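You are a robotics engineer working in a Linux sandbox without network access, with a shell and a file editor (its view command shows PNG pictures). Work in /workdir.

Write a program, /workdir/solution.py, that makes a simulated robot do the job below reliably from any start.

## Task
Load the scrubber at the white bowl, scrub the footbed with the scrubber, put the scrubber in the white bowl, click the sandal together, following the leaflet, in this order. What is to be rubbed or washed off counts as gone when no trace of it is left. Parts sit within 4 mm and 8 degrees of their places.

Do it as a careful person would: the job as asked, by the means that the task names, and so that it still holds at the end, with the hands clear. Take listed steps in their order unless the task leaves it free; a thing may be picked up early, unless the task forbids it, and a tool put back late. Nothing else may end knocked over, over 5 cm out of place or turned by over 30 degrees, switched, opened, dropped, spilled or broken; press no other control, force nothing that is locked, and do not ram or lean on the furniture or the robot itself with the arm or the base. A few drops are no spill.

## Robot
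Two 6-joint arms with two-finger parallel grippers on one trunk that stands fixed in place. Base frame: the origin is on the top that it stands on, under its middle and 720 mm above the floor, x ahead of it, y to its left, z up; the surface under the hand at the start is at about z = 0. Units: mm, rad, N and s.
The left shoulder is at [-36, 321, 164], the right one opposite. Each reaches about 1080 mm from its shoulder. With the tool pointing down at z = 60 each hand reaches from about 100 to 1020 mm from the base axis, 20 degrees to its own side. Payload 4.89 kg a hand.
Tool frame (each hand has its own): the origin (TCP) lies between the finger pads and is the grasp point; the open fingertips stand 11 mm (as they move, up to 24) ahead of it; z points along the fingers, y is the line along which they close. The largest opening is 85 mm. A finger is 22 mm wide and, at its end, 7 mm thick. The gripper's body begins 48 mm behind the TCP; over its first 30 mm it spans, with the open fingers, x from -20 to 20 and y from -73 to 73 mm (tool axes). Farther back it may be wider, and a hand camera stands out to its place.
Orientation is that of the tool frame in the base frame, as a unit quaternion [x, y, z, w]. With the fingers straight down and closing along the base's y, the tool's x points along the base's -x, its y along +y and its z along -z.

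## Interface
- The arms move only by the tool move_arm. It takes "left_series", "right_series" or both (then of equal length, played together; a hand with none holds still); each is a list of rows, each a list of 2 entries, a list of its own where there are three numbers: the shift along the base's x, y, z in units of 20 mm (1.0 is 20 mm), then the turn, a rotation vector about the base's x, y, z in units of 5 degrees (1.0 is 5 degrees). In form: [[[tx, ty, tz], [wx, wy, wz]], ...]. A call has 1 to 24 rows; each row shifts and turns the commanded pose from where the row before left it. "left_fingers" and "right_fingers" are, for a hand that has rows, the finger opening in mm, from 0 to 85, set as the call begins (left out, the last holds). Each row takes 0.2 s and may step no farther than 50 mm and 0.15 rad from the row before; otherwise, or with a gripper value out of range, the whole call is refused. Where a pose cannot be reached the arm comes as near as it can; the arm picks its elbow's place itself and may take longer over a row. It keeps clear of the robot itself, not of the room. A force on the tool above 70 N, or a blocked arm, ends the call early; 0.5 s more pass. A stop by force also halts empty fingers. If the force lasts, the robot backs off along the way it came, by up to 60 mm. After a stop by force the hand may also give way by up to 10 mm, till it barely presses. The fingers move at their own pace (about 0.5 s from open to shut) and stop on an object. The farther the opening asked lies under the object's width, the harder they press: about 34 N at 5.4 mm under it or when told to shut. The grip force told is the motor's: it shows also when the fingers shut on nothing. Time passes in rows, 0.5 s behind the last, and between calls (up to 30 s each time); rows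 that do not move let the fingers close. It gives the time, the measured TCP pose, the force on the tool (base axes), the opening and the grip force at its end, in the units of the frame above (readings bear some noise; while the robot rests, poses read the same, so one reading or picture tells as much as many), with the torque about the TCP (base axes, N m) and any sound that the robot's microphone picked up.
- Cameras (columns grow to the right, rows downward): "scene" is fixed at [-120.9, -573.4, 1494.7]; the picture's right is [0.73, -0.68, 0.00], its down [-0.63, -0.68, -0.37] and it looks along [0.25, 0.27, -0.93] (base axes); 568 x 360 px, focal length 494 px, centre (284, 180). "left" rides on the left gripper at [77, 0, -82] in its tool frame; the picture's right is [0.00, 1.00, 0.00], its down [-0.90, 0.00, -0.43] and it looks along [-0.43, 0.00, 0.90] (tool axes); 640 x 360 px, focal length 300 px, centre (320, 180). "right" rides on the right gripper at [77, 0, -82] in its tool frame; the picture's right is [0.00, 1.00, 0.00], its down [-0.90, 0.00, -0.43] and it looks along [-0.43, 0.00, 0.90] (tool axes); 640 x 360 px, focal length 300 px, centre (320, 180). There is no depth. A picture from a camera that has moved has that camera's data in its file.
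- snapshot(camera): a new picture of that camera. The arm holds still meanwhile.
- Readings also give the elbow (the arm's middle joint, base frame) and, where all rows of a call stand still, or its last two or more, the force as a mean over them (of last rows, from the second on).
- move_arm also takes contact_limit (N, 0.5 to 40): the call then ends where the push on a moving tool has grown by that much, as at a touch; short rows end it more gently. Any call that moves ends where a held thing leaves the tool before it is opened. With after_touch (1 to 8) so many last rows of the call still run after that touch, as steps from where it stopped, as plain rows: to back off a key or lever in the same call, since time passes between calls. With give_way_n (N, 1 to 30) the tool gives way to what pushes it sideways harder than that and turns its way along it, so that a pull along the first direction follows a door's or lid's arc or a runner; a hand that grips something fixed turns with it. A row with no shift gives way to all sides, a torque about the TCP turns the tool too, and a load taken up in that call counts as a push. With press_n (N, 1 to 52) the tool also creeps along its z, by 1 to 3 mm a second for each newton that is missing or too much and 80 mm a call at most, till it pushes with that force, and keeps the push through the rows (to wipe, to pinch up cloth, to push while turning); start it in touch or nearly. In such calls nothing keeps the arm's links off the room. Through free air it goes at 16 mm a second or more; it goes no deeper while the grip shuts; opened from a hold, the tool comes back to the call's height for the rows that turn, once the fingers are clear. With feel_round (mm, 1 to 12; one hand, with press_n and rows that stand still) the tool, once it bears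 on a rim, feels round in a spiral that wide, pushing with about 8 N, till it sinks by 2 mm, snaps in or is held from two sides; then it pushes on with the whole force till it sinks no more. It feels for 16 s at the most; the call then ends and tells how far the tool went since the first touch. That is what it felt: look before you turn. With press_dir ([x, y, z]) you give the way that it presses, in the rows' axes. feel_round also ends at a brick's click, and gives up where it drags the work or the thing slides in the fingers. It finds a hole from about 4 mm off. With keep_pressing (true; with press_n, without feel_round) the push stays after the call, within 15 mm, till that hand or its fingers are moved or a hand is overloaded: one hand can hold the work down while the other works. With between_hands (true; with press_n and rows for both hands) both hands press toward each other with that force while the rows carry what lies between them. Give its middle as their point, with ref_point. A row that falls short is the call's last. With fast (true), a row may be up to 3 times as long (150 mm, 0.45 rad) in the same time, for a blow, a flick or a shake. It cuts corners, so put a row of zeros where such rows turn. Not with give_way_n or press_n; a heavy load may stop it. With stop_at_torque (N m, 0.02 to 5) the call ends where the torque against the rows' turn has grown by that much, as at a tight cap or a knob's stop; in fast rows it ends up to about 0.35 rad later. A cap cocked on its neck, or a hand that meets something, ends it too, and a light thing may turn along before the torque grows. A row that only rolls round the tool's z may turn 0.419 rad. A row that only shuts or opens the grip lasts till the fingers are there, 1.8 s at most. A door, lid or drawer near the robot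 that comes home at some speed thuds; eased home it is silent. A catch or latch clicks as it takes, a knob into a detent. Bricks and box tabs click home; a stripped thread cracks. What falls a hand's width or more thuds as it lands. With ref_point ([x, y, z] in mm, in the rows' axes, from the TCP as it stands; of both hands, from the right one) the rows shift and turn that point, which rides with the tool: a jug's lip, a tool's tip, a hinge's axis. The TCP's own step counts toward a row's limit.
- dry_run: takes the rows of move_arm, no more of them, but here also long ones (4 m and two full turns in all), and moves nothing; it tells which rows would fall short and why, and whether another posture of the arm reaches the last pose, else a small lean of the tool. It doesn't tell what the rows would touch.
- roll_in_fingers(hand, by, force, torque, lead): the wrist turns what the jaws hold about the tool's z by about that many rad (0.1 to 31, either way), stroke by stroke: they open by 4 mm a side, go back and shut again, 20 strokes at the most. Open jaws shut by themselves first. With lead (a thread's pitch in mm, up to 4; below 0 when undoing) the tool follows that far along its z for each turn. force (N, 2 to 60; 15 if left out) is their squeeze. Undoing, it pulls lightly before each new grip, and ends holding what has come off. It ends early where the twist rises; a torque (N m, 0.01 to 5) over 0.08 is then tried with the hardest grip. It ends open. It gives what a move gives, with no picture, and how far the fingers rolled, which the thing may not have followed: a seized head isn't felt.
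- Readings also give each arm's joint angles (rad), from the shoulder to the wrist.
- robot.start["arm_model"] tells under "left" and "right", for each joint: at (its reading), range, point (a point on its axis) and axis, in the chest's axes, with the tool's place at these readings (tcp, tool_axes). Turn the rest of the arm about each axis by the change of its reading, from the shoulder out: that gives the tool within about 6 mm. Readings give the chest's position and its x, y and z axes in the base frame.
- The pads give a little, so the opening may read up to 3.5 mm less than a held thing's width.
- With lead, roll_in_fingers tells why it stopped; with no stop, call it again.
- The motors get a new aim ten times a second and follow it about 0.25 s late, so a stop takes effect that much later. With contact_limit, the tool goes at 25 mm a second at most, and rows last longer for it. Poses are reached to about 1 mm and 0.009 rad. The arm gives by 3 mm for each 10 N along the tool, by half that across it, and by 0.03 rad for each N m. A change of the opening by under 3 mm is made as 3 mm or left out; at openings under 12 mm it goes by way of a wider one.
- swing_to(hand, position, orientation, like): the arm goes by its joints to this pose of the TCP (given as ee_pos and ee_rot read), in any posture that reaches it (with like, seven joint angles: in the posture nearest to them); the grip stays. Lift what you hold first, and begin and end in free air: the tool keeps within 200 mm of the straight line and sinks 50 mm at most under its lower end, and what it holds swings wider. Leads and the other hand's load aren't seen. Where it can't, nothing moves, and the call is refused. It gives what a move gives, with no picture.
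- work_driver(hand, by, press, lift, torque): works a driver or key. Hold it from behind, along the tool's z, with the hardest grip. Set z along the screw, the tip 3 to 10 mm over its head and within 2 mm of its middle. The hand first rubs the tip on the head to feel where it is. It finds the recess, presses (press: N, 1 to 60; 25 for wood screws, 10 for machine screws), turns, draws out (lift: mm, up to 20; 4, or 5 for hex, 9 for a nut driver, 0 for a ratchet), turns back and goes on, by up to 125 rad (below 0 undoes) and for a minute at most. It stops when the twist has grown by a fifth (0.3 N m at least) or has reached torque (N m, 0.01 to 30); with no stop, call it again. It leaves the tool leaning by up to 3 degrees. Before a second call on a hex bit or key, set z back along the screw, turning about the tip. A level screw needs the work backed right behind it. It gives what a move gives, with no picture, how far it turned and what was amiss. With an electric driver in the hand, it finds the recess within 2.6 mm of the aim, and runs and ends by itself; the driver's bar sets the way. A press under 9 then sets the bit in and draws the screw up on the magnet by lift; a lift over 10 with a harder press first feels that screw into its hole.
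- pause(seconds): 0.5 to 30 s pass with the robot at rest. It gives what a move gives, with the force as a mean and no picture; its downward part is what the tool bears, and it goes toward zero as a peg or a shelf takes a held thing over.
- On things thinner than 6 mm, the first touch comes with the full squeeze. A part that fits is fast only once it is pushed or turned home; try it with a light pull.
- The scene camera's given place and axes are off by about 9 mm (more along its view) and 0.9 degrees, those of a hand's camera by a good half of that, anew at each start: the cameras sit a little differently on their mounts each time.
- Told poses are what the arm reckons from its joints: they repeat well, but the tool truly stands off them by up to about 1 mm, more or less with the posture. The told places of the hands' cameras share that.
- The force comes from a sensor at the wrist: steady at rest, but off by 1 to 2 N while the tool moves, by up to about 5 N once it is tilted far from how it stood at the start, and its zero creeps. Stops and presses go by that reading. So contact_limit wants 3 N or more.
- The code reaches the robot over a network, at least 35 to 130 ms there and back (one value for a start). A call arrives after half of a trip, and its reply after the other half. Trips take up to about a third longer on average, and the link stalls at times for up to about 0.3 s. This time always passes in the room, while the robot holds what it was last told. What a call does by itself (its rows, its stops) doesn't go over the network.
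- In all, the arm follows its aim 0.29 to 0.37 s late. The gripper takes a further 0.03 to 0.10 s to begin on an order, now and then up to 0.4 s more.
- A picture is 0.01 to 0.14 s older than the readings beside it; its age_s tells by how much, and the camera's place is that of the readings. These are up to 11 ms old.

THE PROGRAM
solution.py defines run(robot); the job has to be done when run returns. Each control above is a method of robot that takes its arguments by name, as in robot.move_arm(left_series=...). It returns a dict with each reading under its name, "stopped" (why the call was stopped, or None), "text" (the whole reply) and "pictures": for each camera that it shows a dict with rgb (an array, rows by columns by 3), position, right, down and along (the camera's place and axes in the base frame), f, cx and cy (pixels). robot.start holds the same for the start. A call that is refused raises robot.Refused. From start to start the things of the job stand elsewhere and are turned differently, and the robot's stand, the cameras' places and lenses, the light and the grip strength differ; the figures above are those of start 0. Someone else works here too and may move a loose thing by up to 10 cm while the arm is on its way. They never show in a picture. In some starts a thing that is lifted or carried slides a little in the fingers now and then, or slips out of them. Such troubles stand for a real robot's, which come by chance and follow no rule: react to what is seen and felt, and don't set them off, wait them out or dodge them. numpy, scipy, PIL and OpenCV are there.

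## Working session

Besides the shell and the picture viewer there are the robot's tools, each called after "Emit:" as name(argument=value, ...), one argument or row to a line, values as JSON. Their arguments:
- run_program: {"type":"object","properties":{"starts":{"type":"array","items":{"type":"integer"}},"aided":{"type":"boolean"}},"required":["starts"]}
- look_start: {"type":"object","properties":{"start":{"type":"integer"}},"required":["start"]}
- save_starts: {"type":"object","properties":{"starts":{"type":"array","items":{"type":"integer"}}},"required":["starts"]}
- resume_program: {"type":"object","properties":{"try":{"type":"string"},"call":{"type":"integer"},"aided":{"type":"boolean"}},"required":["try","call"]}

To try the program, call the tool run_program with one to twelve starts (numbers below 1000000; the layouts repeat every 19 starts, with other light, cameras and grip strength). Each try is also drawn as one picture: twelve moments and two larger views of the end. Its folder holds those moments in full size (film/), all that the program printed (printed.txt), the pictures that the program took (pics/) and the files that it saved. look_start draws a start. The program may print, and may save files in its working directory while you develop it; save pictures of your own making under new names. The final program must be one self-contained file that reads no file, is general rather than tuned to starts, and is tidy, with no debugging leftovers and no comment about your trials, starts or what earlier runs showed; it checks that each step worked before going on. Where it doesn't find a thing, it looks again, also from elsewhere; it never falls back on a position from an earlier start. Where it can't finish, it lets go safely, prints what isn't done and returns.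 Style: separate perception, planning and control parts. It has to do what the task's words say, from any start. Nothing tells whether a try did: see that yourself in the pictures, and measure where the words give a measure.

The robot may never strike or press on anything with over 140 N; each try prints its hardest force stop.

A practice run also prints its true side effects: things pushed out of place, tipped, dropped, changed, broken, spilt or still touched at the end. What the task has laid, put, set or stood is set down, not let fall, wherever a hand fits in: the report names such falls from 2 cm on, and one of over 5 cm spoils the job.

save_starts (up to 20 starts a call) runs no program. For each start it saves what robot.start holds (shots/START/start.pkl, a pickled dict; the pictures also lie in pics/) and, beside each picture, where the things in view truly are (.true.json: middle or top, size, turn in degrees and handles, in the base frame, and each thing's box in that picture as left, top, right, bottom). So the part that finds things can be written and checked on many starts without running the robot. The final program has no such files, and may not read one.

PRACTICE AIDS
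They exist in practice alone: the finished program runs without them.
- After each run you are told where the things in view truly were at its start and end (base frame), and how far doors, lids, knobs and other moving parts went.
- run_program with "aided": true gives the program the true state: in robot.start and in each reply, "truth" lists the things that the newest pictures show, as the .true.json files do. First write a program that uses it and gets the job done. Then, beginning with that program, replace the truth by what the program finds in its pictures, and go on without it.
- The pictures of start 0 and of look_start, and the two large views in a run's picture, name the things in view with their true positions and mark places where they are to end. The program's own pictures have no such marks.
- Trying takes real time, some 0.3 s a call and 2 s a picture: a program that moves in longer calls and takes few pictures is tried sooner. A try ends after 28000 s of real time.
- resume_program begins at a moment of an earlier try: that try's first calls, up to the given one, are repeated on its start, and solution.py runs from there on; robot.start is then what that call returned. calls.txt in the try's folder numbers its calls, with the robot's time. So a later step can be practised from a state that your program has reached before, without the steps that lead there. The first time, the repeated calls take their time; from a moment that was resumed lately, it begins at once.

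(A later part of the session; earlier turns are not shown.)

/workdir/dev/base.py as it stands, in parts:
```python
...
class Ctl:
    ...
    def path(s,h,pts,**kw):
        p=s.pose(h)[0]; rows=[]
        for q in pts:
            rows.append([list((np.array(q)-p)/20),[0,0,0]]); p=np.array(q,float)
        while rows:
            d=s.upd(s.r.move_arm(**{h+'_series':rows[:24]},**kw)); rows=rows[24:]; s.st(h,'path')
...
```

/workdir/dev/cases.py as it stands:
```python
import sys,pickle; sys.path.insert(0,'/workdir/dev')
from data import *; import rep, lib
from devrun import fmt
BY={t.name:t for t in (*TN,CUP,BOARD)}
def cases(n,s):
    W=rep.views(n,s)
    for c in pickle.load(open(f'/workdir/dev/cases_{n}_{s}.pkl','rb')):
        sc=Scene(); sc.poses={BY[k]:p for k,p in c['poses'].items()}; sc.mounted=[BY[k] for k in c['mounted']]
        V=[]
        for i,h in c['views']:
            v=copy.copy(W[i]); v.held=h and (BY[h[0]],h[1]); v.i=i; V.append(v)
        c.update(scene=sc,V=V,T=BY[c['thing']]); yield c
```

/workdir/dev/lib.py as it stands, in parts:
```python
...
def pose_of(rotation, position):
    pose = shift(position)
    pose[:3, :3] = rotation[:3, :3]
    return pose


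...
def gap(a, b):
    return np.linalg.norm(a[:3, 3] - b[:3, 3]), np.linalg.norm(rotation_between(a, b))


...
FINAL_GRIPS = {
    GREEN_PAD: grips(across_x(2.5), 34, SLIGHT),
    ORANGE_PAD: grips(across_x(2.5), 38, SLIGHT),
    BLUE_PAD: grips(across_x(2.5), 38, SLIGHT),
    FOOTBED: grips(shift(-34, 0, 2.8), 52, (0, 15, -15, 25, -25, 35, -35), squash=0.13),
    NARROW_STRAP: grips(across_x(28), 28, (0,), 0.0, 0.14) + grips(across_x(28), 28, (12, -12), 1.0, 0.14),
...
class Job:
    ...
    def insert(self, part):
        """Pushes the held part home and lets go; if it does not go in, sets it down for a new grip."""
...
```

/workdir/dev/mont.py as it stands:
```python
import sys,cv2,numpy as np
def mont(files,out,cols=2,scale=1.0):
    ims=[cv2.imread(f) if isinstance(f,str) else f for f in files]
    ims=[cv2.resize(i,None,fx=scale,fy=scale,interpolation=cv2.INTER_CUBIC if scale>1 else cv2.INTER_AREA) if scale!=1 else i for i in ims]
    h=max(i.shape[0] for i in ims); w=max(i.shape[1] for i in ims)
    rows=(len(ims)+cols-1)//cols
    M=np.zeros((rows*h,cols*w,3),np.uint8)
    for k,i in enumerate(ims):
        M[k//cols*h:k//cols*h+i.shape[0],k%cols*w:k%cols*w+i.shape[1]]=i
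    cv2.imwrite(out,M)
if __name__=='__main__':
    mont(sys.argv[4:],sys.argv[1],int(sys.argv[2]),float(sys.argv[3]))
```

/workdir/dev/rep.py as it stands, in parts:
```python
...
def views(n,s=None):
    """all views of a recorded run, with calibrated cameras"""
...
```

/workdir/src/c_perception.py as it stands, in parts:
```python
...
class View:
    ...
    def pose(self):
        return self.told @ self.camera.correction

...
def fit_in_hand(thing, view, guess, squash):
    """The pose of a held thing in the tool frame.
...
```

Emit:
run_program(
  starts=[200,201,202,203,204,205,206,207,208,209],
  aided=false,
)

```text
start 200: the program ran to its end; ended at 646 s after 424 calls; force stops 0; side effects: none; picture: runs/024_start200/film.png
truly, at the start (base frame, mm): scrubber middle [234.0, 104.0, 43.0], turned -87.0 degrees; white bowl middle [285.0, 231.0, 30.0], turned -79.0 degrees; footbed middle [245.0, -398.0, 22.0], turned -93.0 degrees; bowl top [285.0, 231.0, 5.0], turned -79.0 degrees; black sandal sole middle [316.0, -93.0, 15.0], turned 93.0 degrees; blue heel pad middle [404.0, -555.0, 13.0], turned -55.0 degrees; orange arch pad middle [328.0, -496.0, 14.0], turned -93.0 degrees; green ball pad middle [396.0, -440.0, 14.0], turned -93.0 degrees; wide strap middle [415.0, -290.0, 29.0], turned 59.0 degrees; narrow strap middle [370.0, -358.0, 33.0], turned -93.0 degrees; silver buckle middle [329.0, -421.0, 13.0], turned -93.0 degrees; steel dish for used swabs middle [300.0, -750.0, 9.0], turned -2.0 degrees; horsehair polish brush middle [300.0, -930.0, 19.0], turned -78.0 degrees; white wipe middle [475.0, -141.0, 30.0], its own corners [[470.0, -63.0, 26.0], [408.0, -205.0, 2.0], [522.0, -229.0, 0.0], [494.0, -69.0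, 24.0]], 58% lying open; cream brush cup middle [310.0, -620.0, 48.0], turned -90.0 degrees; yellow tape roll middle [480.0, -98.0, 15.0], turned -50.0 degrees
truly, at the end (base frame, mm): scrubber middle [285.0, 231.0, 48.0], turned -32.0 degrees; white bowl middle [285.0, 231.0, 30.0], turned -79.0 degrees; footbed middle [317.0, -93.0, 28.0], turned 93.0 degrees; bowl top [285.0, 231.0, 5.0], turned -79.0 degrees; black sandal sole middle [317.0, -93.0, 15.0], turned 93.0 degrees; wide strap middle [317.0, -97.0, 56.0], turned -87.0 degrees; narrow strap middle [314.0, -37.0, 47.0], turned -87.0 degrees; silver buckle middle [317.0, -97.0, 90.0], turned -87.0 degrees
truly, parts that move: steel pump dish slides from 0 (shut) to 6 (open) mm: -0 at the start, -0 to -0 on the way, -0 at the end
Done: look round
Done: load the scrubber and scrub the footbed
Done: put the scrubber in the white bowl
Done: put the green pad in
Done: put the orange pad in
Setback: the blue pad slipped out of the fingers
Done: put the blue pad in
Done: put the footbed in
Done: put the narrow strap in
Done: put the wide strap in
Done: put the buckle in
Done: look the sandal over
The job is done.

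start 201: the program ran to its end; ended at 755 s after 493 calls; force stops 0; side effects: none; picture: runs/024_start201/film.png
truly, at the start (base frame, mm): scrubber middle [241.0, 89.0, 43.0], turned -76.0 degrees; white bowl middle [256.0, 211.0, 30.0], turned 163.0 degrees; footbed middle [267.0, -406.0, 22.0], turned -90.0 degrees; bowl top [256.0, 211.0, 5.0], turned 163.0 degrees; black sandal sole middle [221.0, -83.0, 15.0], turned -44.0 degrees; orange arch pad middle [361.0, -489.0, 14.0], turned -80.0 degrees; green ball pad middle [458.0, -435.0, 13.0], turned 178.0 degrees; wide strap middle [400.0, -262.0, 29.0], turned 86.0 degrees; narrow strap middle [390.0, -360.0, 33.0], turned -90.0 degrees; silver buckle middle [352.0, -425.0, 13.0], turned -90.0 degrees; steel dish for used swabs middle [300.0, -750.0, 9.0], turned -2.0 degrees; horsehair polish brush middle [300.0, -930.0, 19.0], turned -78.0 degrees; cream brush cup middle [310.0, -620.0, 48.0], turned -90.0 degrees; white wipe middle [475.0, -141.0, 30.0], its own corners [[470.0, -63.0, 26.0], [408.0, -205.0, 2.0], [522.0, -229.0, 0.0], [494.0, -69.0, 24.0]], 58% lying open; yellow tape roll middle [480.0, -98.0, 15.0], turned -50.0 degrees; yellow hand brush middle [520.0, 12.0, 12.0], turned -73.0 degrees
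truly, at the end (base frame, mm): scrubber middle [256.0, 210.0, 48.0], turned -16.0 degrees; white bowl middle [256.0, 211.0, 30.0], turned 163.0 degrees; footbed middle [222.0, -80.0, 28.0], turned -43.0 degrees; bowl top [256.0, 211.0, 5.0], turned 163.0 degrees; black sandal sole middle [221.0, -81.0, 15.0], turned -44.0 degrees; wide strap middle [218.0, -78.0, 56.0], turned -44.0 degrees; narrow strap middle [262.0, -119.0, 47.0], turned -43.0 degrees; silver buckle middle [218.0, -78.0, 90.0], turned -44.0 degrees
truly, parts that move: steel pump dish slides from 0 (shut) to 6 (open) mm: -0 at the start, -0 to -0 on the way, -0 at the end
Done: look round
Done: load the scrubber and scrub the footbed
Done: put the scrubber in the white bowl
Done: put the green pad in
Done: put the orange pad in
Done: put the blue pad in
Done: put the footbed in
Done: put the narrow strap in
Setback: the wide strap slipped out of the fingers
Done: put the wide strap in
Done: put the buckle in
Done: look the sandal over
The job is done.

start 202: the program ran to its end; ended at 550 s after 404 calls; force stops 0; side effects: none; picture: runs/024_start202/film.png
truly, at the start (base frame, mm): scrubber middle [245.0, 77.0, 43.0], turned -83.0 degrees; white bowl middle [288.0, 230.0, 30.0], turned -149.0 degrees; footbed middle [281.0, -382.0, 22.0], turned -93.0 degrees; black sandal sole middle [236.0, -85.0, 15.0], turned 157.0 degrees; blue heel pad middle [378.0, -565.0, 6.0], turned 180.0 degrees; orange arch pad middle [438.0, -395.0, 14.0], turned 146.0 degrees; green ball pad middle [436.0, -470.0, 14.0], turned 22.0 degrees; wide strap middle [409.0, -267.0, 42.0], turned -93.0 degrees; narrow strap middle [406.0, -342.0, 33.0], turned -93.0 degrees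; silver buckle middle [365.0, -405.0, 13.0], turned -93.0 degrees; white wipe middle [475.0, -141.0, 30.0], its own corners [[470.0, -63.0, 26.0], [408.0, -205.0, 2.0], [522.0, -229.0, 0.0], [494.0, -69.0, 24.0]], 58% lying open; yellow tape roll middle [480.0, -98.0, 15.0], turned -50.0 degrees; yellow hand brush middle [520.0, 12.0, 12.0], turned -73.0 degrees; cream brush cup middle [310.0, -620.0, 48.0], turned -90.0 degrees; steel dish for used swabs middle [300.0, -750.0, 9.0], turned -2.0 degrees; stain remover spray trigger middle [620.0, -891.0, 180.0], turned to -0.0 degrees (shut 0.0, open 20.0)
truly, at the end (base frame, mm): scrubber middle [288.0, 229.0, 48.0], turned -16.0 degrees; white bowl middle [288.0, 230.0, 30.0], turned -149.0 degrees; footbed middle [237.0, -86.0, 28.0], turned 157.0 degrees; bowl top [288.0, 230.0, 5.0], turned -149.0 degrees; black sandal sole middle [237.0, -85.0, 15.0], turned 157.0 degrees; wide strap middle [241.0, -87.0, 56.0], turned -23.0 degrees; narrow strap middle [185.0, -63.0, 47.0], turned -23.0 degrees; silver buckle middle [241.0, -87.0, 90.0], turned -23.0 degrees
truly, parts that move: stain remover spray trigger turns from 0 (shut) to 20 (open) degrees: -0 at the start, -0 to -0 on the way, -0 at the end; steel pump dish slides from 0 (shut) to 6 (open) mm: -0 at the start, -0 to -0 on the way, -0 at the end
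Done: look round
Done: load the scrubber and scrub the footbed
Done: put the scrubber in the white bowl
Done: put the green pad in
Done: put the orange pad in
Done: put the blue pad in
Setback: the footbed did not go home
Done: put the footbed in
Done: put the narrow strap in
Done: put the wide strap in
Done: put the buckle in
Done: look the sandal over
The job is done.

start 203: the program ran to its end; ended at 517 s after 352 calls; force stops 0; side effects: none; picture: runs/024_start203/film.png
truly, at the start (base frame, mm): scrubber middle [232.0, 57.0, 43.0], turned -98.0 degrees; white bowl middle [366.0, 184.0, 30.0], turned -78.0 degrees; footbed middle [291.0, -456.0, 22.0], turned -89.0 degrees; bowl top [366.0, 184.0, 5.0], turned -78.0 degrees; black sandal sole middle [218.0, -146.0, 15.0], turned -79.0 degrees; blue heel pad middle [380.0, -592.0, 14.0], turned 179.0 degrees; orange arch pad middle [384.0, -520.0, 14.0], turned -7.0 degrees; green ball pad middle [445.0, -488.0, 14.0], turned -89.0 degrees; wide strap middle [412.0, -334.0, 42.0], turned -89.0 degrees; narrow strap middle [414.0, -409.0, 33.0], turned -89.0 degrees; silver buckle middle [377.0, -474.0, 13.0], turned -89.0 degrees; horsehair polish brush middle [300.0, -980.0, 19.0], turned -78.0 degrees; steel pump dish middle [630.0, 142.0, 95.0], slid to -0.0 (shut 0.0, open 6.0); yellow hand brush middle [520.0, -38.0, 12.0], turned -73.0 degrees; steel pump collar middle [630.0, 142.0, 48.0], turned -81.0 degrees; steel dish for used swabs middle [300.0, -800.0, 9.0], turned -2.0 degrees
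truly, at the end (base frame, mm): scrubber middle [365.0, 185.0, 48.0], turned -65.0 degrees; white bowl middle [366.0, 184.0, 30.0], turned -78.0 degrees; footbed middle [218.0, -144.0, 28.0], turned -79.0 degrees; bowl top [366.0, 184.0, 5.0], turned -78.0 degrees; black sandal sole middle [218.0, -145.0, 15.0], turned -79.0 degrees; wide strap middle [218.0, -140.0, 56.0], turned -79.0 degrees; narrow strap middle [230.0, -199.0, 47.0], turned -78.0 degrees; silver buckle middle [218.0, -140.0, 90.0], turned -79.0 degrees
truly, parts that move: steel pump dish slides from 0 (shut) to 6 (open) mm: -0 at the start, -0 to -0 on the way, -0 at the end
Done: look round
Done: load the scrubber and scrub the footbed
Done: put the scrubber in the white bowl
Done: put the green pad in
Done: put the orange pad in
Done: put the blue pad in
Done: put the footbed in
Done: put the narrow strap in
Done: put the wide strap in
Done: put the buckle in
Done: look the sandal over
The job is done.

start 204: the program ran to its end; ended at 496 s after 318 calls; force stops 0; side effects: none; picture: runs/024_start204/film.png
truly, at the start (base frame, mm): scrubber middle [258.0, 137.0, 43.0], turned -74.0 degrees; white bowl middle [302.0, 305.0, 30.0], turned 47.0 degrees; footbed middle [256.0, -329.0, 22.0], turned -90.0 degrees; black sandal sole middle [230.0, 9.0, 15.0], turned 16.0 degrees; blue heel pad middle [432.0, -421.0, 14.0], turned -124.0 degrees; orange arch pad middle [451.0, -512.0, 6.0], turned 108.0 degrees; green ball pad middle [409.0, -364.0, 14.0], turned -90.0 degrees; wide strap middle [380.0, -209.0, 42.0], turned -90.0 degrees; narrow strap middle [380.0, -284.0, 33.0], turned -90.0 degrees; silver buckle middle [341.0, -349.0, 13.0], turned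 -90.0 degrees; green screw cap middle [620.0, -610.0, 165.0], turned -90.0 degrees; yellow hand brush middle [520.0, 62.0, 12.0], turned -73.0 degrees; blue screw cap middle [630.0, -720.0, 145.0], turned -90.0 degrees; steel pump dish middle [630.0, 242.0, 95.0], slid to -0.0 (shut 0.0, open 6.0); black left sandal middle [642.0, -18.0, 40.0], turned 45.0 degrees; white wipe middle [475.0, -91.0, 30.0], its own corners [[470.0, -13.0, 26.0], [408.0, -155.0, 1.0], [522.0, -179.0, 0.0], [494.0, -19.0, 24.0]], 58% lying open
truly, at the end (base frame, mm): scrubber middle [303.0, 304.0, 48.0], turned -18.0 degrees; white bowl middle [302.0, 305.0, 30.0], turned 47.0 degrees; footbed middle [256.0, -328.0, 22.0], turned -91.0 degrees; bowl top [302.0, 305.0, 5.0], turned 47.0 degrees; black sandal sole middle [229.0, 9.0, 15.0], turned 16.0 degrees; blue heel pad middle [432.0, -421.0, 14.0], turned -124.0 degrees; orange arch pad middle [230.0, 13.0, 16.0], turned -139.0 degrees; green ball pad middle [281.0, 24.0, 16.0], turned -164.0 degrees; wide strap middle [380.0, -209.0, 42.0], turned -90.0 degrees; narrow strap middle [380.0, -284.0, 33.0], turned -90.0 degrees; silver buckle middle [341.0, -349.0, 13.0], turned -90.0 degrees; steel pump dish middle [630.0, 242.0, 95.0], slid to -0.0 (shut 0.0, open 6.0)
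truly, parts that move: steel pump dish slides from 0 (shut) to 6 (open) mm: -0 at the start, -0 to -0 on the way, -0 at the end; stain remover spray trigger turns from 0 (shut) to 20 (open) degrees: -0 at the start, -0 to -0 on the way, -0 at the end
Done: look round
Done: load the scrubber and scrub the footbed
Done: put the scrubber in the white bowl
Done: put the green pad in
Setback: the orange pad slipped out of the fingers
Setback: there is no way to take the orange pad
Setback: there is no way to take the orange pad
Setback: there is no way to take the orange pad
Setback: there is no way to take the orange pad
Setback: there is no way to take the orange pad
Setback: there is no way to take the orange pad
Setback: there is no way to take the orange pad
Giving up: Unfinished('a step keeps failing')
Not done: put the orange pad in; put the blue pad in; put the footbed in; put the narrow strap in; put the wide strap in; put the buckle in; look the sandal over

start 205: the program ran to its end; ended at 583 s after 399 calls; force stops 0; side effects: none; picture: runs/024_start205/film.png
truly, at the start (base frame, mm): white bowl middle [342.0, 269.0, 30.0], turned -129.0 degrees; footbed middle [270.0, -350.0, 22.0], turned -95.0 degrees; bowl top [342.0, 269.0, 5.0], turned -129.0 degrees; black sandal sole middle [231.0, -78.0, 15.0], turned -164.0 degrees; blue heel pad middle [423.0, -490.0, 14.0], turned -141.0 degrees; orange arch pad middle [350.0, -452.0, 14.0], turned -95.0 degrees; green ball pad middle [420.0, -397.0, 14.0], turned -95.0 degrees; wide strap middle [403.0, -240.0, 42.0], turned -95.0 degrees; narrow strap middle [392.0, -330.0, 22.0], turned 75.0 degrees; silver buckle middle [351.0, -393.0, 13.0], turned -134.0 degrees;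 white wipe middle [475.0, -91.0, 30.0], its own corners [[470.0, -13.0, 26.0], [408.0, -155.0, 2.0], [522.0, -179.0, 0.0], [494.0, -19.0, 24.0]], 58% lying open; horsehair polish brush middle [300.0, -880.0, 19.0], turned -78.0 degrees; stain remover spray trigger middle [620.0, -841.0, 180.0], turned to -0.0 degrees (shut 0.0, open 20.0); yellow tape roll middle [480.0, -48.0, 15.0], turned -50.0 degrees; steel dish for used swabs middle [300.0, -700.0, 9.0], turned -2.0 degrees; cream brush cup middle [310.0, -570.0, 48.0], turned -90.0 degrees
truly, at the end (base frame, mm): scrubber middle [341.0, 268.0, 48.0], turned -31.0 degrees; white bowl middle [342.0, 269.0, 30.0], turned -129.0 degrees; footbed middle [233.0, -78.0, 28.0], turned -164.0 degrees; bowl top [342.0, 269.0, 5.0], turned -129.0 degrees; black sandal sole middle [233.0, -78.0, 15.0], turned -164.0 degrees; wide strap middle [238.0, -77.0, 56.0], turned -164.0 degrees; narrow strap middle [180.0, -94.0, 47.0], turned -164.0 degrees; silver buckle middle [238.0, -77.0, 90.0], turned -165.0 degrees; steel pump dish middle [630.0, 242.0, 95.0], slid to -0.0 (shut 0.0, open 6.0)
truly, parts that move: stain remover spray trigger turns from 0 (shut) to 20 (open) degrees: -0 at the start, -0 to -0 on the way, -0 at the end; steel pump dish slides from 0 (shut) to 6 (open) mm: -0 at the start, -0 to -0 on the way, -0 at the end
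Done: look round
Done: load the scrubber and scrub the footbed
Done: put the scrubber in the white bowl
Setback: the green pad slipped out of the fingers
Done: put the green pad in
Done: put the orange pad in
Done: put the blue pad in
Done: put the footbed in
Done: put the narrow strap in
Done: put the wide strap in
Done: put the buckle in
Done: look the sandal over
The job is done.

start 206: the program ran to its end; ended at 504 s after 369 calls; force stops 0; side effects: none; picture: runs/024_start206/film.png
truly, at the start (base frame, mm): scrubber middle [257.0, 164.0, 43.0], turned -70.0 degrees; white bowl middle [327.0, 277.0, 30.0], turned 89.0 degrees; footbed middle [265.0, -352.0, 22.0], turned -86.0 degrees; black sandal sole middle [304.0, -38.0, 15.0], turned -87.0 degrees; blue heel pad middle [427.0, -450.0, 14.0], turned -86.0 degrees; orange arch pad middle [357.0, -428.0, 14.0], turned -74.0 degrees; green ball pad middle [458.0, -371.0, 13.0], turned 52.0 degrees; wide strap middle [379.0, -223.0, 42.0], turned -86.0 degrees; narrow strap middle [384.0, -298.0, 33.0], turned -86.0 degrees; silver buckle middle [351.0, -366.0, 13.0], turned -86.0 degrees; green screw cap middle [620.0, -610.0, 165.0], turned -90.0 degrees; sandal leaflet middle [590.0, -390.0, 120.0], turned -90.0 degrees; cream brush cup middle [310.0, -570.0, 48.0], turned -90.0 degrees; white wipe middle [475.0, -91.0, 30.0], its own corners [[470.0, -13.0, 26.0], [408.0, -155.0, 2.0], [522.0, -179.0, 0.0], [494.0, -19.0, 24.0]], 58% lying open; yellow tape roll middle [480.0, -48.0, 15.0], turned -50.0 degrees; yellow hand brush middle [520.0, 62.0, 12.0], turned -73.0 degrees
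truly, at the end (base frame, mm): scrubber middle [326.0, 276.0, 48.0], turned -37.0 degrees; white bowl middle [327.0, 277.0, 30.0], turned 89.0 degrees; footbed middle [304.0, -39.0, 28.0], turned -88.0 degrees; bowl top [327.0, 277.0, 5.0], turned 89.0 degrees; black sandal sole middle [303.0, -39.0, 15.0], turned -88.0 degrees; wide strap middle [303.0, -35.0, 56.0], turned -88.0 degrees; narrow strap middle [306.0, -95.0, 47.0], turned -88.0 degrees; silver buckle middle [303.0, -35.0, 90.0], turned -88.0 degrees; steel pump dish middle [630.0, 242.0, 95.0], slid to -0.0 (shut 0.0, open 6.0)
truly, parts that move: steel pump dish slides from 0 (shut) to 6 (open) mm: -0 at the start, -0 to -0 on the way, -0 at the end
Done: look round
Done: load the scrubber and scrub the footbed
Done: put the scrubber in the white bowl
Done: put the green pad in
Done: put the orange pad in
Done: put the blue pad in
Done: put the footbed in
Done: put the narrow strap in
Done: put the wide strap in
Done: put the buckle in
Done: look the sandal over
The job is done.

start 207: the program ran to its end; ended at 630 s after 483 calls; force stops 0; side effects: none; picture: runs/024_start207/film.png
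truly, at the start (base frame, mm): white bowl middle [305.0, 304.0, 30.0], turned -68.0 degrees; footbed middle [276.0, -346.0, 22.0], turned -89.0 degrees; bowl top [305.0, 304.0, 5.0], turned -68.0 degrees; black sandal sole middle [230.0, -41.0, 15.0], turned -83.0 degrees; blue heel pad middle [453.0, -484.0, 14.0], turned -34.0 degrees; orange arch pad middle [366.0, -439.0, 14.0], turned -89.0 degrees; green ball pad middle [444.0, -408.0, 14.0], turned -155.0 degrees; wide strap middle [398.0, -223.0, 42.0], turned -89.0 degrees; narrow strap middle [399.0, -298.0, 33.0], turned -89.0 degrees; silver buckle middle [362.0, -364.0, 13.0], turned -89.0 degrees; green screw cap middle [620.0, -610.0, 165.0], turned -90.0 degrees; white wipe middle [475.0, -91.0, 30.0], its own corners [[470.0, -13.0, 26.0], [408.0, -155.0, 2.0], [522.0, -179.0, 0.0], [494.0, -19.0, 24.0]], 58% lying open; blue screw cap middle [630.0, -720.0, 145.0], turned -90.0 degrees; yellow tape roll middle [480.0, -48.0, 15.0], turned -50.0 degrees; black left sandal middle [642.0, -18.0, 40.0], turned 45.0 degrees; yellow hand brush middle [520.0, 62.0, 12.0], turned -73.0 degrees
truly, at the end (base frame, mm): scrubber middle [305.0, 302.0, 48.0], turned -36.0 degrees; white bowl middle [305.0, 304.0, 30.0], turned -68.0 degrees; footbed middle [230.0, -41.0, 28.0], turned -82.0 degrees; bowl top [305.0, 304.0, 5.0], turned -68.0 degrees; black sandal sole middle [230.0, -41.0, 15.0], turned -83.0 degrees; wide strap middle [403.0, -254.0, 42.0], turned -92.0 degrees; narrow strap middle [399.0, -299.0, 33.0], turned -89.0 degrees; silver buckle middle [362.0, -364.0, 13.0], turned -89.0 degrees; steel pump dish middle [630.0, 242.0, 95.0], slid to -0.0 (shut 0.0, open 6.0)
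truly, parts that move: stain remover spray trigger turns from 0 (shut) to 20 (open) degrees: -0 at the start, -0 to -0 on the way, -0 at the end; steel pump dish slides from 0 (shut) to 6 (open) mm: -0 at the start, -0 to -0 on the way, -0 at the end
Done: look round
Done: load the scrubber and scrub the footbed
Done: put the scrubber in the white bowl
Done: put the green pad in
Done: put the orange pad in
Done: put the blue pad in
Done: put the footbed in
Setback: the fingers did not close on the narrow strap
Setback: the fingers did not close on the narrow strap
Setback: the fingers did not close on the narrow strap
Setback: the fingers did not close on the narrow strap
Setback: the fingers did not close on the narrow strap
Setback: the fingers did not close on the narrow strap
Setback: the fingers did not close on the narrow strap
Setback: the fingers did not close on the narrow strap
Giving up: Unfinished('a step keeps failing')
Not done: put the narrow strap in; put the wide strap in; put the buckle in; look the sandal over

start 208: the program ran to its end; ended at 541 s after 402 calls; force stops 0; side effects: none; picture: runs/024_start208/film.png
truly, at the start (base frame, mm): scrubber middle [246.0, 116.0, 43.0], turned -75.0 degrees; white bowl middle [361.0, 282.0, 30.0], turned 40.0 degrees; footbed middle [240.0, -341.0, 22.0], turned -93.0 degrees; bowl top [361.0, 282.0, 5.0], turned 40.0 degrees; black sandal sole middle [235.0, -84.0, 15.0], turned 164.0 degrees; blue heel pad middle [389.0, -458.0, 14.0], turned -93.0 degrees; orange arch pad middle [323.0, -440.0, 14.0], turned -93.0 degrees; green ball pad middle [393.0, -367.0, 14.0], turned -55.0 degrees; wide strap middle [369.0, -227.0, 42.0], turned -93.0 degrees; narrow strap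 middle [365.0, -302.0, 33.0], turned -93.0 degrees; silver buckle middle [324.0, -364.0, 13.0], turned -93.0 degrees; horsehair polish brush middle [300.0, -880.0, 19.0], turned -78.0 degrees; steel dish for used swabs middle [300.0, -700.0, 9.0], turned -2.0 degrees; nail brush middle [450.0, -750.0, 17.0], turned -20.0 degrees; white wipe middle [475.0, -91.0, 30.0], its own corners [[470.0, -13.0, 26.0], [408.0, -155.0, 2.0], [522.0, -179.0, 0.0], [494.0, -19.0, 24.0]], 58% lying open; stain remover spray trigger middle [620.0, -841.0, 180.0], turned to -0.0 degrees (shut 0.0, open 20.0)
truly, at the end (base frame, mm): scrubber middle [360.0, 281.0, 48.0], turned -31.0 degrees; white bowl middle [361.0, 282.0, 30.0], turned 40.0 degrees; footbed middle [235.0, -84.0, 28.0], turned 164.0 degrees; bowl top [361.0, 282.0, 5.0], turned 40.0 degrees; black sandal sole middle [235.0, -84.0, 15.0], turned 164.0 degrees; wide strap middle [239.0, -85.0, 56.0], turned -16.0 degrees; narrow strap middle [182.0, -68.0, 47.0], turned -16.0 degrees; silver buckle middle [239.0, -85.0, 90.0], turned -16.0 degrees
truly, parts that move: stain remover spray trigger turns from 0 (shut) to 20 (open) degrees: -0 at the start, -0 to -0 on the way, -0 at the end; steel pump dish slides from 0 (shut) to 6 (open) mm: -0 at the start, -0 to -0 on the way, -0 at the end
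Done: look round
Done: load the scrubber and scrub the footbed
Done: put the scrubber in the white bowl
Done: put the green pad in
Done: put the orange pad in
Done: put the blue pad in
Setback: the footbed did not go home
Done: put the footbed in
Done: put the narrow strap in
Done: put the wide strap in
Done: put the buckle in
Done: look the sandal over
The job is done.

start 209: the program ran to its end; ended at 608 s after 424 calls; force stops 0; side effects: none; picture: runs/024_start209/film.png
truly, at the start (base frame, mm): white bowl middle [253.0, 276.0, 30.0], turned -10.0 degrees; footbed middle [267.0, -356.0, 22.0], turned -90.0 degrees; bowl top [253.0, 276.0, 5.0], turned -10.0 degrees; black sandal sole middle [230.0, -41.0, 15.0], turned 118.0 degrees; blue heel pad middle [442.0, -468.0, 14.0], turned -172.0 degrees; orange arch pad middle [329.0, -505.0, 12.0], turned -178.0 degrees; green ball pad middle [420.0, -390.0, 14.0], turned -90.0 degrees; wide strap middle [447.0, -221.0, 25.0], turned 37.0 degrees; narrow strap middle [390.0, -310.0, 33.0], turned -90.0 degrees; silver buckle middle [343.0, -421.0, 13.0], turned 58.0 degrees; white wipe middle [475.0, -91.0, 30.0], its own corners [[470.0, -13.0, 26.0], [408.0, -155.0, 2.0], [522.0, -179.0, 0.0], [494.0, -19.0, 24.0]], 58% lying open; yellow tape roll middle [480.0, -48.0, 15.0], turned -50.0 degrees; black left sandal middle [642.0, -18.0, 40.0], turned 45.0 degrees; yellow hand brush middle [520.0, 62.0, 12.0], turned -73.0 degrees; steel pump dish middle [630.0, 242.0, 95.0], slid to -0.0 (shut 0.0, open 6.0); steel pump collar middle [630.0, 242.0, 48.0], turned -81.0 degrees
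truly, at the end (base frame, mm): scrubber middle [253.0, 275.0, 48.0], turned -35.0 degrees; white bowl middle [253.0, 276.0, 30.0], turned -10.0 degrees; footbed middle [230.0, -42.0, 28.0], turned 118.0 degrees; bowl top [253.0, 276.0, 5.0], turned -10.0 degrees; black sandal sole middle [231.0, -42.0, 15.0], turned 118.0 degrees; wide strap middle [232.0, -46.0, 56.0], turned -62.0 degrees; narrow strap middle [204.0, 7.0, 47.0], turned -62.0 degrees; silver buckle middle [232.0, -46.0, 90.0], turned 118.0 degrees; steel pump dish middle [630.0, 242.0, 95.0], slid to -0.0 (shut 0.0, open 6.0)
truly, parts that move: steel pump dish slides from 0 (shut) to 6 (open) mm: -0 at the start, -0 to -0 on the way, -0 at the end
Done: look round
Done: load the scrubber and scrub the footbed
Done: put the scrubber in the white bowl
Done: put the green pad in
Done: put the orange pad in
Done: put the blue pad in
Done: put the footbed in
Done: put the narrow strap in
Done: put the wide strap in
Done: put the buckle in
Done: look the sandal over
The job is done.
```

```bash
cd /workdir; head -c 1500 runs/024_start207/calls.txt; echo; ls runs/024_start207/pics | tail -4; cat runs/024_start207/pics/$(ls runs/024_start207/pics | grep json | tail -1); grep -n "contact_limit\|stopped" runs/024_start207/calls.txt | tail -5 | cut -c1-300; cd runs; python3 ../dev/mont.py ../v/a.png 2 1 $(ls 024_start207/pics/*.png | tail -5 | head -2) $(ls 024_start204/pics/*.png | tail -2)
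```

```text
1 3.0 s move_arm
2 5.3 s move_arm
3 6.3 s move_arm
4 6.4 s snapshot
5 9.6 s move_arm
6 10.6 s move_arm
7 10.7 s snapshot
8 13.9 s move_arm
9 14.9 s move_arm
10 15.0 s snapshot
11 17.0 s move_arm
12 18.0 s move_arm
13 18.1 s snapshot
14 20.7 s move_arm
15 21.7 s move_arm
16 21.8 s snapshot
17 23.8 s move_arm
18 24.8 s move_arm
19 24.9 s snapshot
20 28.1 s move_arm
21 29.1 s move_arm
22 29.2 s snapshot
23 30.9 s move_arm
24 34.1 s move_arm
25 35.7 s move_arm
26 36.7 s move_arm
27 36.8 s snapshot
28 39.4 s move_arm
29 40.4 s move_arm
30 40.5 s snapshot
31 43.3 s move_arm
32 44.2 s move_arm
33 44.4 s snapshot
34 49.2 s move_arm
35 50.1 s move_arm
36 50.2 s snapshot
37 52.6 s move_arm
38 53.6 s move_arm
39 53.7 s snapshot
40 56.9 s move_arm
41 57.9 s move_arm
42 58.0 s snapshot
43 61.0 s move_arm
44 62.0 s move_arm
45 62.1 s snapshot
46 75.5 s dry_run
47 75.7 s dry_run
48 75.8 s dry_run
49 75.9 s dry_run
50 76.0 s dry_run
51 79.5 s move_arm
52 80.5 s move_arm
53 80.6 s snapshot
54 81.6 s move_arm
55 84.4 s move_arm
56 86.1 s move_arm
57 87.9 s move_arm
58 88.9 s move_arm
59 89.0 s snapshot
60 89.4 s dry_run
61 89.6 s dry_run
62 89.7 s dry_run
63 89.8 s dry_run
64 89.9 s dry_run
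65 90.0 s dry_run
66 90.1 s dry_run
67 92.8 s move_arm
68 93.7 s move_arm
69 93.9 s snapshot
70 95.1 s move_arm
71 99.2 s move_arm
72 104.0 s move_arm
73 104.1 s dry_run
74 108.9 s move_arm
75 109.8 s move_arm
76 110.0 s snapshot
77 111.4 s move_arm
78 113.1 s move_arm
79 118.7 s move_arm
80 124.3 s move_ar
523_right.json
523_right.png
527_right.json
527_right.png
{"position": [399.1, -299.4, 329.9], "right": [-0.3338, 0.9426, -0.001], "down": [0.9426, 0.3338, 0.0006], "along": [0.0009, -0.0009, -1.0], "f": 300.1, "cx": 320.0, "cy": 180.0, "age_s": 0.042}
```

View /workdir/v/a.png

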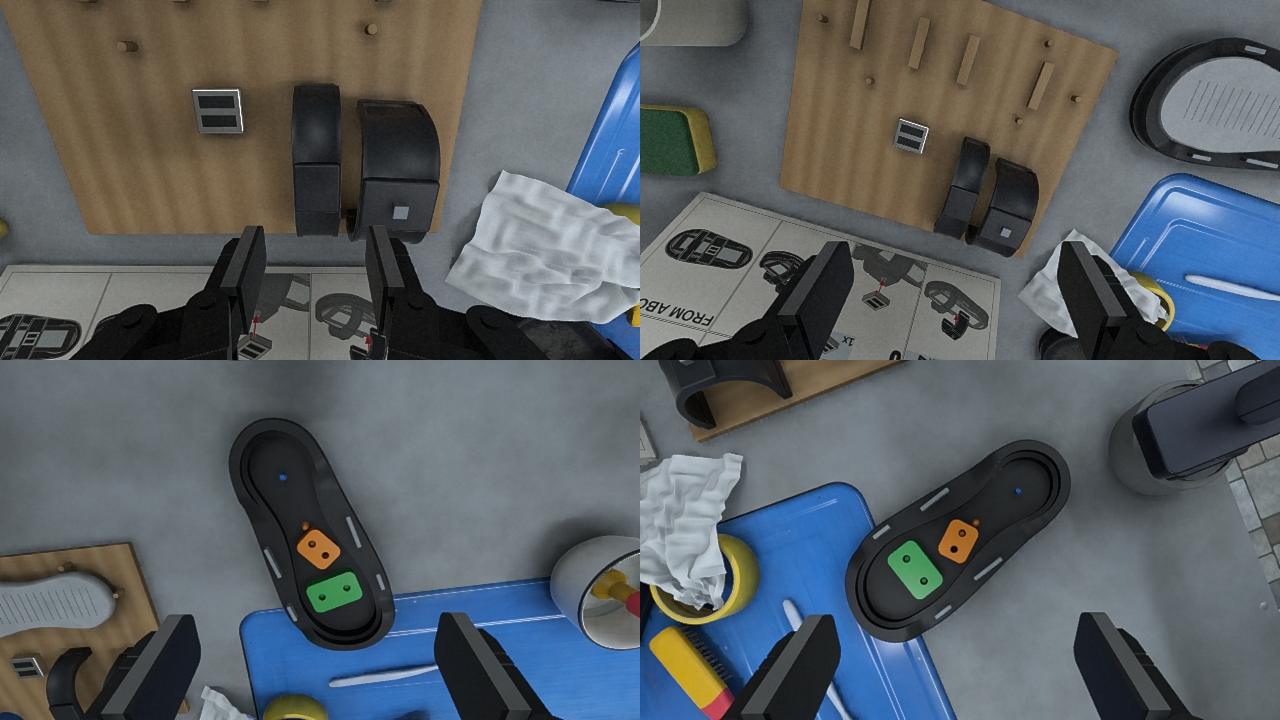

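```bash
cd /workdir; python3 - <<'E'
import re,glob,numpy as np
for d in sorted(glob.glob('runs/02[0-1]_start*')):
    prev=None
    for l in open(d+'/log.txt'):
        if ' grip ' in l: prev=None; k=0
        m=re.search(r'in hand (.*) \[sup (\S+) n(\d+) \((.*) \| (.*)\)',l)
        if m:
            p=np.array(m[4].split(),float); a=np.array(m[5].split(),float); k+=1
            if prev is not None and (np.abs(p-prev[0]).max()>1.3 or np.abs((a-prev[1]+180)%360-180).max()>3): print(d[-3:],m[1],k,m[2],(p-prev[0]).round(1),((a-prev[1]+180)%360-180).round(1))
            prev=p,a
E
grep -h "not where\|was moved" runs/02[0-3]*/log.txt | cut -c1-70; for s in 200 201 202 204 205 208; do grep -c . runs/024_start$s/calls.txt; done | tr '\n' ' '
```

```text
101 scrubber 8 0.59 [-0.6  0.1  2.3] [ 0.2  1.1 -0.1]
101 green pad 2 0.98 [ 0.  -0.1  2.9] [0.2 0.2 0. ]
101 orange pad 3 0.79 [0.4 0.1 4.7] [-1.3  0.   0.1]
102 wide strap 2 0.22 [ 1.4  0.  -0.9] [0. 0. 0.]
102 wide strap 2 0.58 [ 0.   0.  -1.4] [0. 0. 0.]
103 buckle 2 0.68 [ 0.7 -0.1  1.7] [-0.1 -0.1  0.1]
107 scrubber 2 0.50 [0.2 0.2 2.2] [ 0.1 -2.4  0.1]
107 scrubber 3 0.64 [ 0.5 -0.1 -1.7] [0.  0.7 0. ]
107 footbed 2 0.44 [-0.1  0.   3. ] [0. 0. 0.]
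107 footbed 3 0.61 [ 0.1  0.  -1.9] [0. 0. 0.]
108 scrubber 8 0.62 [-0.3  0.   3.1] [0.2 1.4 0.1]
108 narrow strap 2 0.84 [0.  0.  3.5] [0. 0. 0.]
108 buckle 2 0.59 [0.4 0.  4.1] [ 0.2  0.1 -0.2]
109 footbed 3 0.41 [ 0.  0. -3.] [0. 0. 0.]
110 footbed 3 0.60 [0.  0.  1.9] [0. 0. 0.]
110 narrow strap 2 0.08 [-2.6  0.   1.6] [0. 0. 0.]
110 narrow strap 2 0.71 [0.  0.  3.2] [0. 0. 0.]
111 footbed 2 0.80 [0.  0.  2.6] [0. 0. 0.]
112 footbed 2 0.68 [ 0.   0.  -1.5] [0. 0. 0.]
112 wide strap 3 0.69 [0. 0. 2.] [0. 0. 0.]
113 footbed 2 0.54 [0.  0.  1.5] [0. 0. 0.]
113 footbed 3 0.67 [0.  0.  1.6] [0. 0. 0.]
114 scrubber 4 0.70 [ 1.9  0.1 -2.8] [ 0.3 -1.3  0.1]
114 scrubber 7 0.72 [-8.8  0.3  3.4] [0.4 9.  0.2]
114 wide strap 2 0.33 [-3.2  0.   2. ] [0. 0. 0.]
114 wide strap 2 0.69 [0.  0.  1.6] [0. 0. 0.]
115 narrow strap 2 0.16 [ 2.3  0.  -1.4] [0. 0. 0.]
115 narrow strap 2 0.44 [-2.2  0.   1.4] [0. 0. 0.]
116 scrubber 5 0.62 [2.1 0.  2.7] [0.3 0.  0. ]
116 scrubber 8 0.59 [-1.8 -0.1  4.7] [-0.1  3.6  0. ]
117 orange pad 2 0.93 [ 0.9  0.1 -1.4] [-0.5  0.1  0. ]
117 wide strap 3 0.65 [-0.1  0.  -1.4] [0. 0. 0.]
118 scrubber 4 0.64 [ 1.6 -0.1 -1.2] [-0.3 -1.9 -0.1]
118 narrow strap 2 0.82 [0.  0.  2.6] [0. 0. 0.]
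314/58  PRINT The narrow strap is not where it was.
367/69  PRINT The wide strap is not where it was.
487/82  PRINT The wide strap is not where it was.
526/90  PRINT The wide strap is not where it was.
342/64  PRINT The wide strap is not where it was.
348/67  PRINT The wide strap is not where it was.
304/58  PRINT The narrow strap is not where it was.
373/71  PRINT The narrow strap is not where it was.
423/79  PRINT The narrow strap is not where it was.
495/93  PRINT The narrow strap is not where it was.
424 493 404 318 399 402 
```

```bash
cd /workdir; cat > /tmp/f.py <<'E'
import sys; sys.path.insert(0,'/workdir/dev')
from cases import *
import re
def P(p,a): return pose_of(Rotation.from_euler('xyz',a,degrees=True).as_matrix(),p)
D=collections.defaultdict(list)
for n,s in [(20,101),(20,103),(20,105),(21,107),(21,108),(21,110),(21,112),(21,114),(21,117),(21,118)]:
    W=rep.views(n,s); hist=[]
    for l in open(f'runs/{n:03d}_start{s}/log.txt'):
        if ' grip ' in l: hist=[]
        m=re.search(r'/(\d+) +in hand (.*) \[sup (\S+) n(\d+) \((.*) \| (.*)\)',l)
        if m and float(m[3])>=.45: hist.append((m[2],P(np.array(m[5].split(),float),np.array(m[6].split(),float))))
        m=re.search(r'/(\d+) +felt',l)
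        if m and hist:
            T=BY[hist[0][0]]; v=W[int(m[1])]
            fit=fit_in_hand(T,v,hist[0][1],FINAL_GRIPS[T][0].squash); d=fit.pose[:3,3]-hist[-1][1][:3,3]; d0=hist[0][1][:3,3]-hist[-1][1][:3,3]
            D[T.name].append(np.r_[fit.support,d,gap(fit.pose,hist[-1][1])[1],d0])
np.set_printoptions(suppress=True,linewidth=150,precision=1)
for k,v in D.items():
    v=np.array(v); print(k,'sup',v[:,0].round(2)); print('  dx',v[:,1],'first',v[:,5]); print('  dz',v[:,3],'rot',v[:,4])
E
python3 /tmp/f.py
```

```text
green pad sup [0.9 0.9 0.8 0.9 0.8 0.9 0.8 0.9 0.8 0.8]
  dx [0.2 0.2 0.3 0.4 0.1 0.2 0.1 0.4 0.1 0.1] first [ 0.   0.1  0.1  0.1  0.2  0.2 -0.1  0.3  0.1  0.1]
  dz [-0.4 -0.4 -0.4 -0.5 -0.2 -0.3 -0.3 -0.8 -0.2 -0.2] rot [0.4 0.1 0.3 0.1 0.3 0.2 0.4 0.3 0.2 0.3]
orange pad sup [0.9 0.9 0.7 1.  0.8 0.9 0.8 0.7 0.8 1. ]
  dx [ 0.1  0.4 -0.1 -0.   0.4  0.2  0.6  0.2  0.5  0.2] first [-0.4  0.  -0.1 -0.2 -0.1  0.1  0.   0.   0.3  0. ]
  dz [-0.  -0.6  0.  -0.  -0.5 -0.3 -0.7 -0.3 -0.6 -0.3] rot [0.2 0.3 0.1 0.3 0.3 0.2 0.3 0.2 0.1 0.2]
blue pad sup [0.7 0.8 0.8 0.7 0.8 0.8 0.9 0.9 0.9 0.8]
  dx [-0.4  0.4  0.2  0.9  0.7  0.5  0.5  0.3  0.5  0.2] first [-0.3  0.2  0.2  0.4  0.4  0.4  0.1  0.2  0.4  0. ]
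  dz [ 0.6 -0.5 -0.4 -1.3 -1.  -0.7 -0.3 -0.4 -0.7 -0.4] rot [0.2 0.2 0.2 0.2 0.2 0.4 0.3 0.3 0.1 0.3]
footbed sup [0.6 0.5 0.9 0.7 0.8 0.9 0.9 0.9 1.  0.9]
  dx [-0. -0. -0. -0. -0. -0. -0.  0. -0. -0.] first [0. 0. 0. 0. 0. 0. 0. 0. 0. 0.]
  dz [-1.4 -5.3 -0.1  0.1 -0.2 -1.9  0.8 -0.6 -0.5  0.2] rot [0. 0. 0. 0. 0. 0. 0. 0. 0. 0.]
narrow strap sup [0.6 0.7 0.8 0.8 0.7 0.8 0.7 0.7 0.7 0.7]
  dx [-0. -0. -0.  0.  0. -0. -0. -0.  0.  0.] first [0. 0. 0. 0. 0. 0. 0. 0. 0. 0.]
  dz [-0.3 -0.2 -0.1 -0.4 -0.4 -0.  -0.3 -0.1 -0.4 -0.3] rot [0.  0.1 0.  0.  0.  0.  0.  0.  0.  0. ]
wide strap sup [0.7 0.6 0.7 0.5 0.6 0.5 0.7 0.7 0.6 0.7]
  dx [ 0.   0.  -0.  -0.   0.  -0.   0.   0.   0.1  0. ] first [0.  0.  0.  0.  0.  0.  0.  0.  0.1 0. ]
  dz [-1.8 -0.5 -0.8 -0.6  4.5 -0.8 -4.1 -2.2 16.9 -0.6] rot [0. 0. 0. 0. 0. 0. 0. 0. 0. 0.]
buckle sup [0.7 0.6 0.1 0.7 0.8 0.6 0.7 0.7 0.8 0.8]
  dx [ 0.5  0.1 -0.8  0.2 -0.1 -0.1  0.6  0.2  0.1 -0.1] first [ 0.9 -0.5 -0.3  0.2 -0.4 -0.3  0.6  0.1 -0.2 -0.3]
  dz [-0.5 -0.2 -0.3 -0.2  0.2  0.1 -0.7 -0.3 -0.1  0.1] rot [0.3 0.1 0.2 0.3 0.3 0.2 0.5 0.1 0.  0. ]
```

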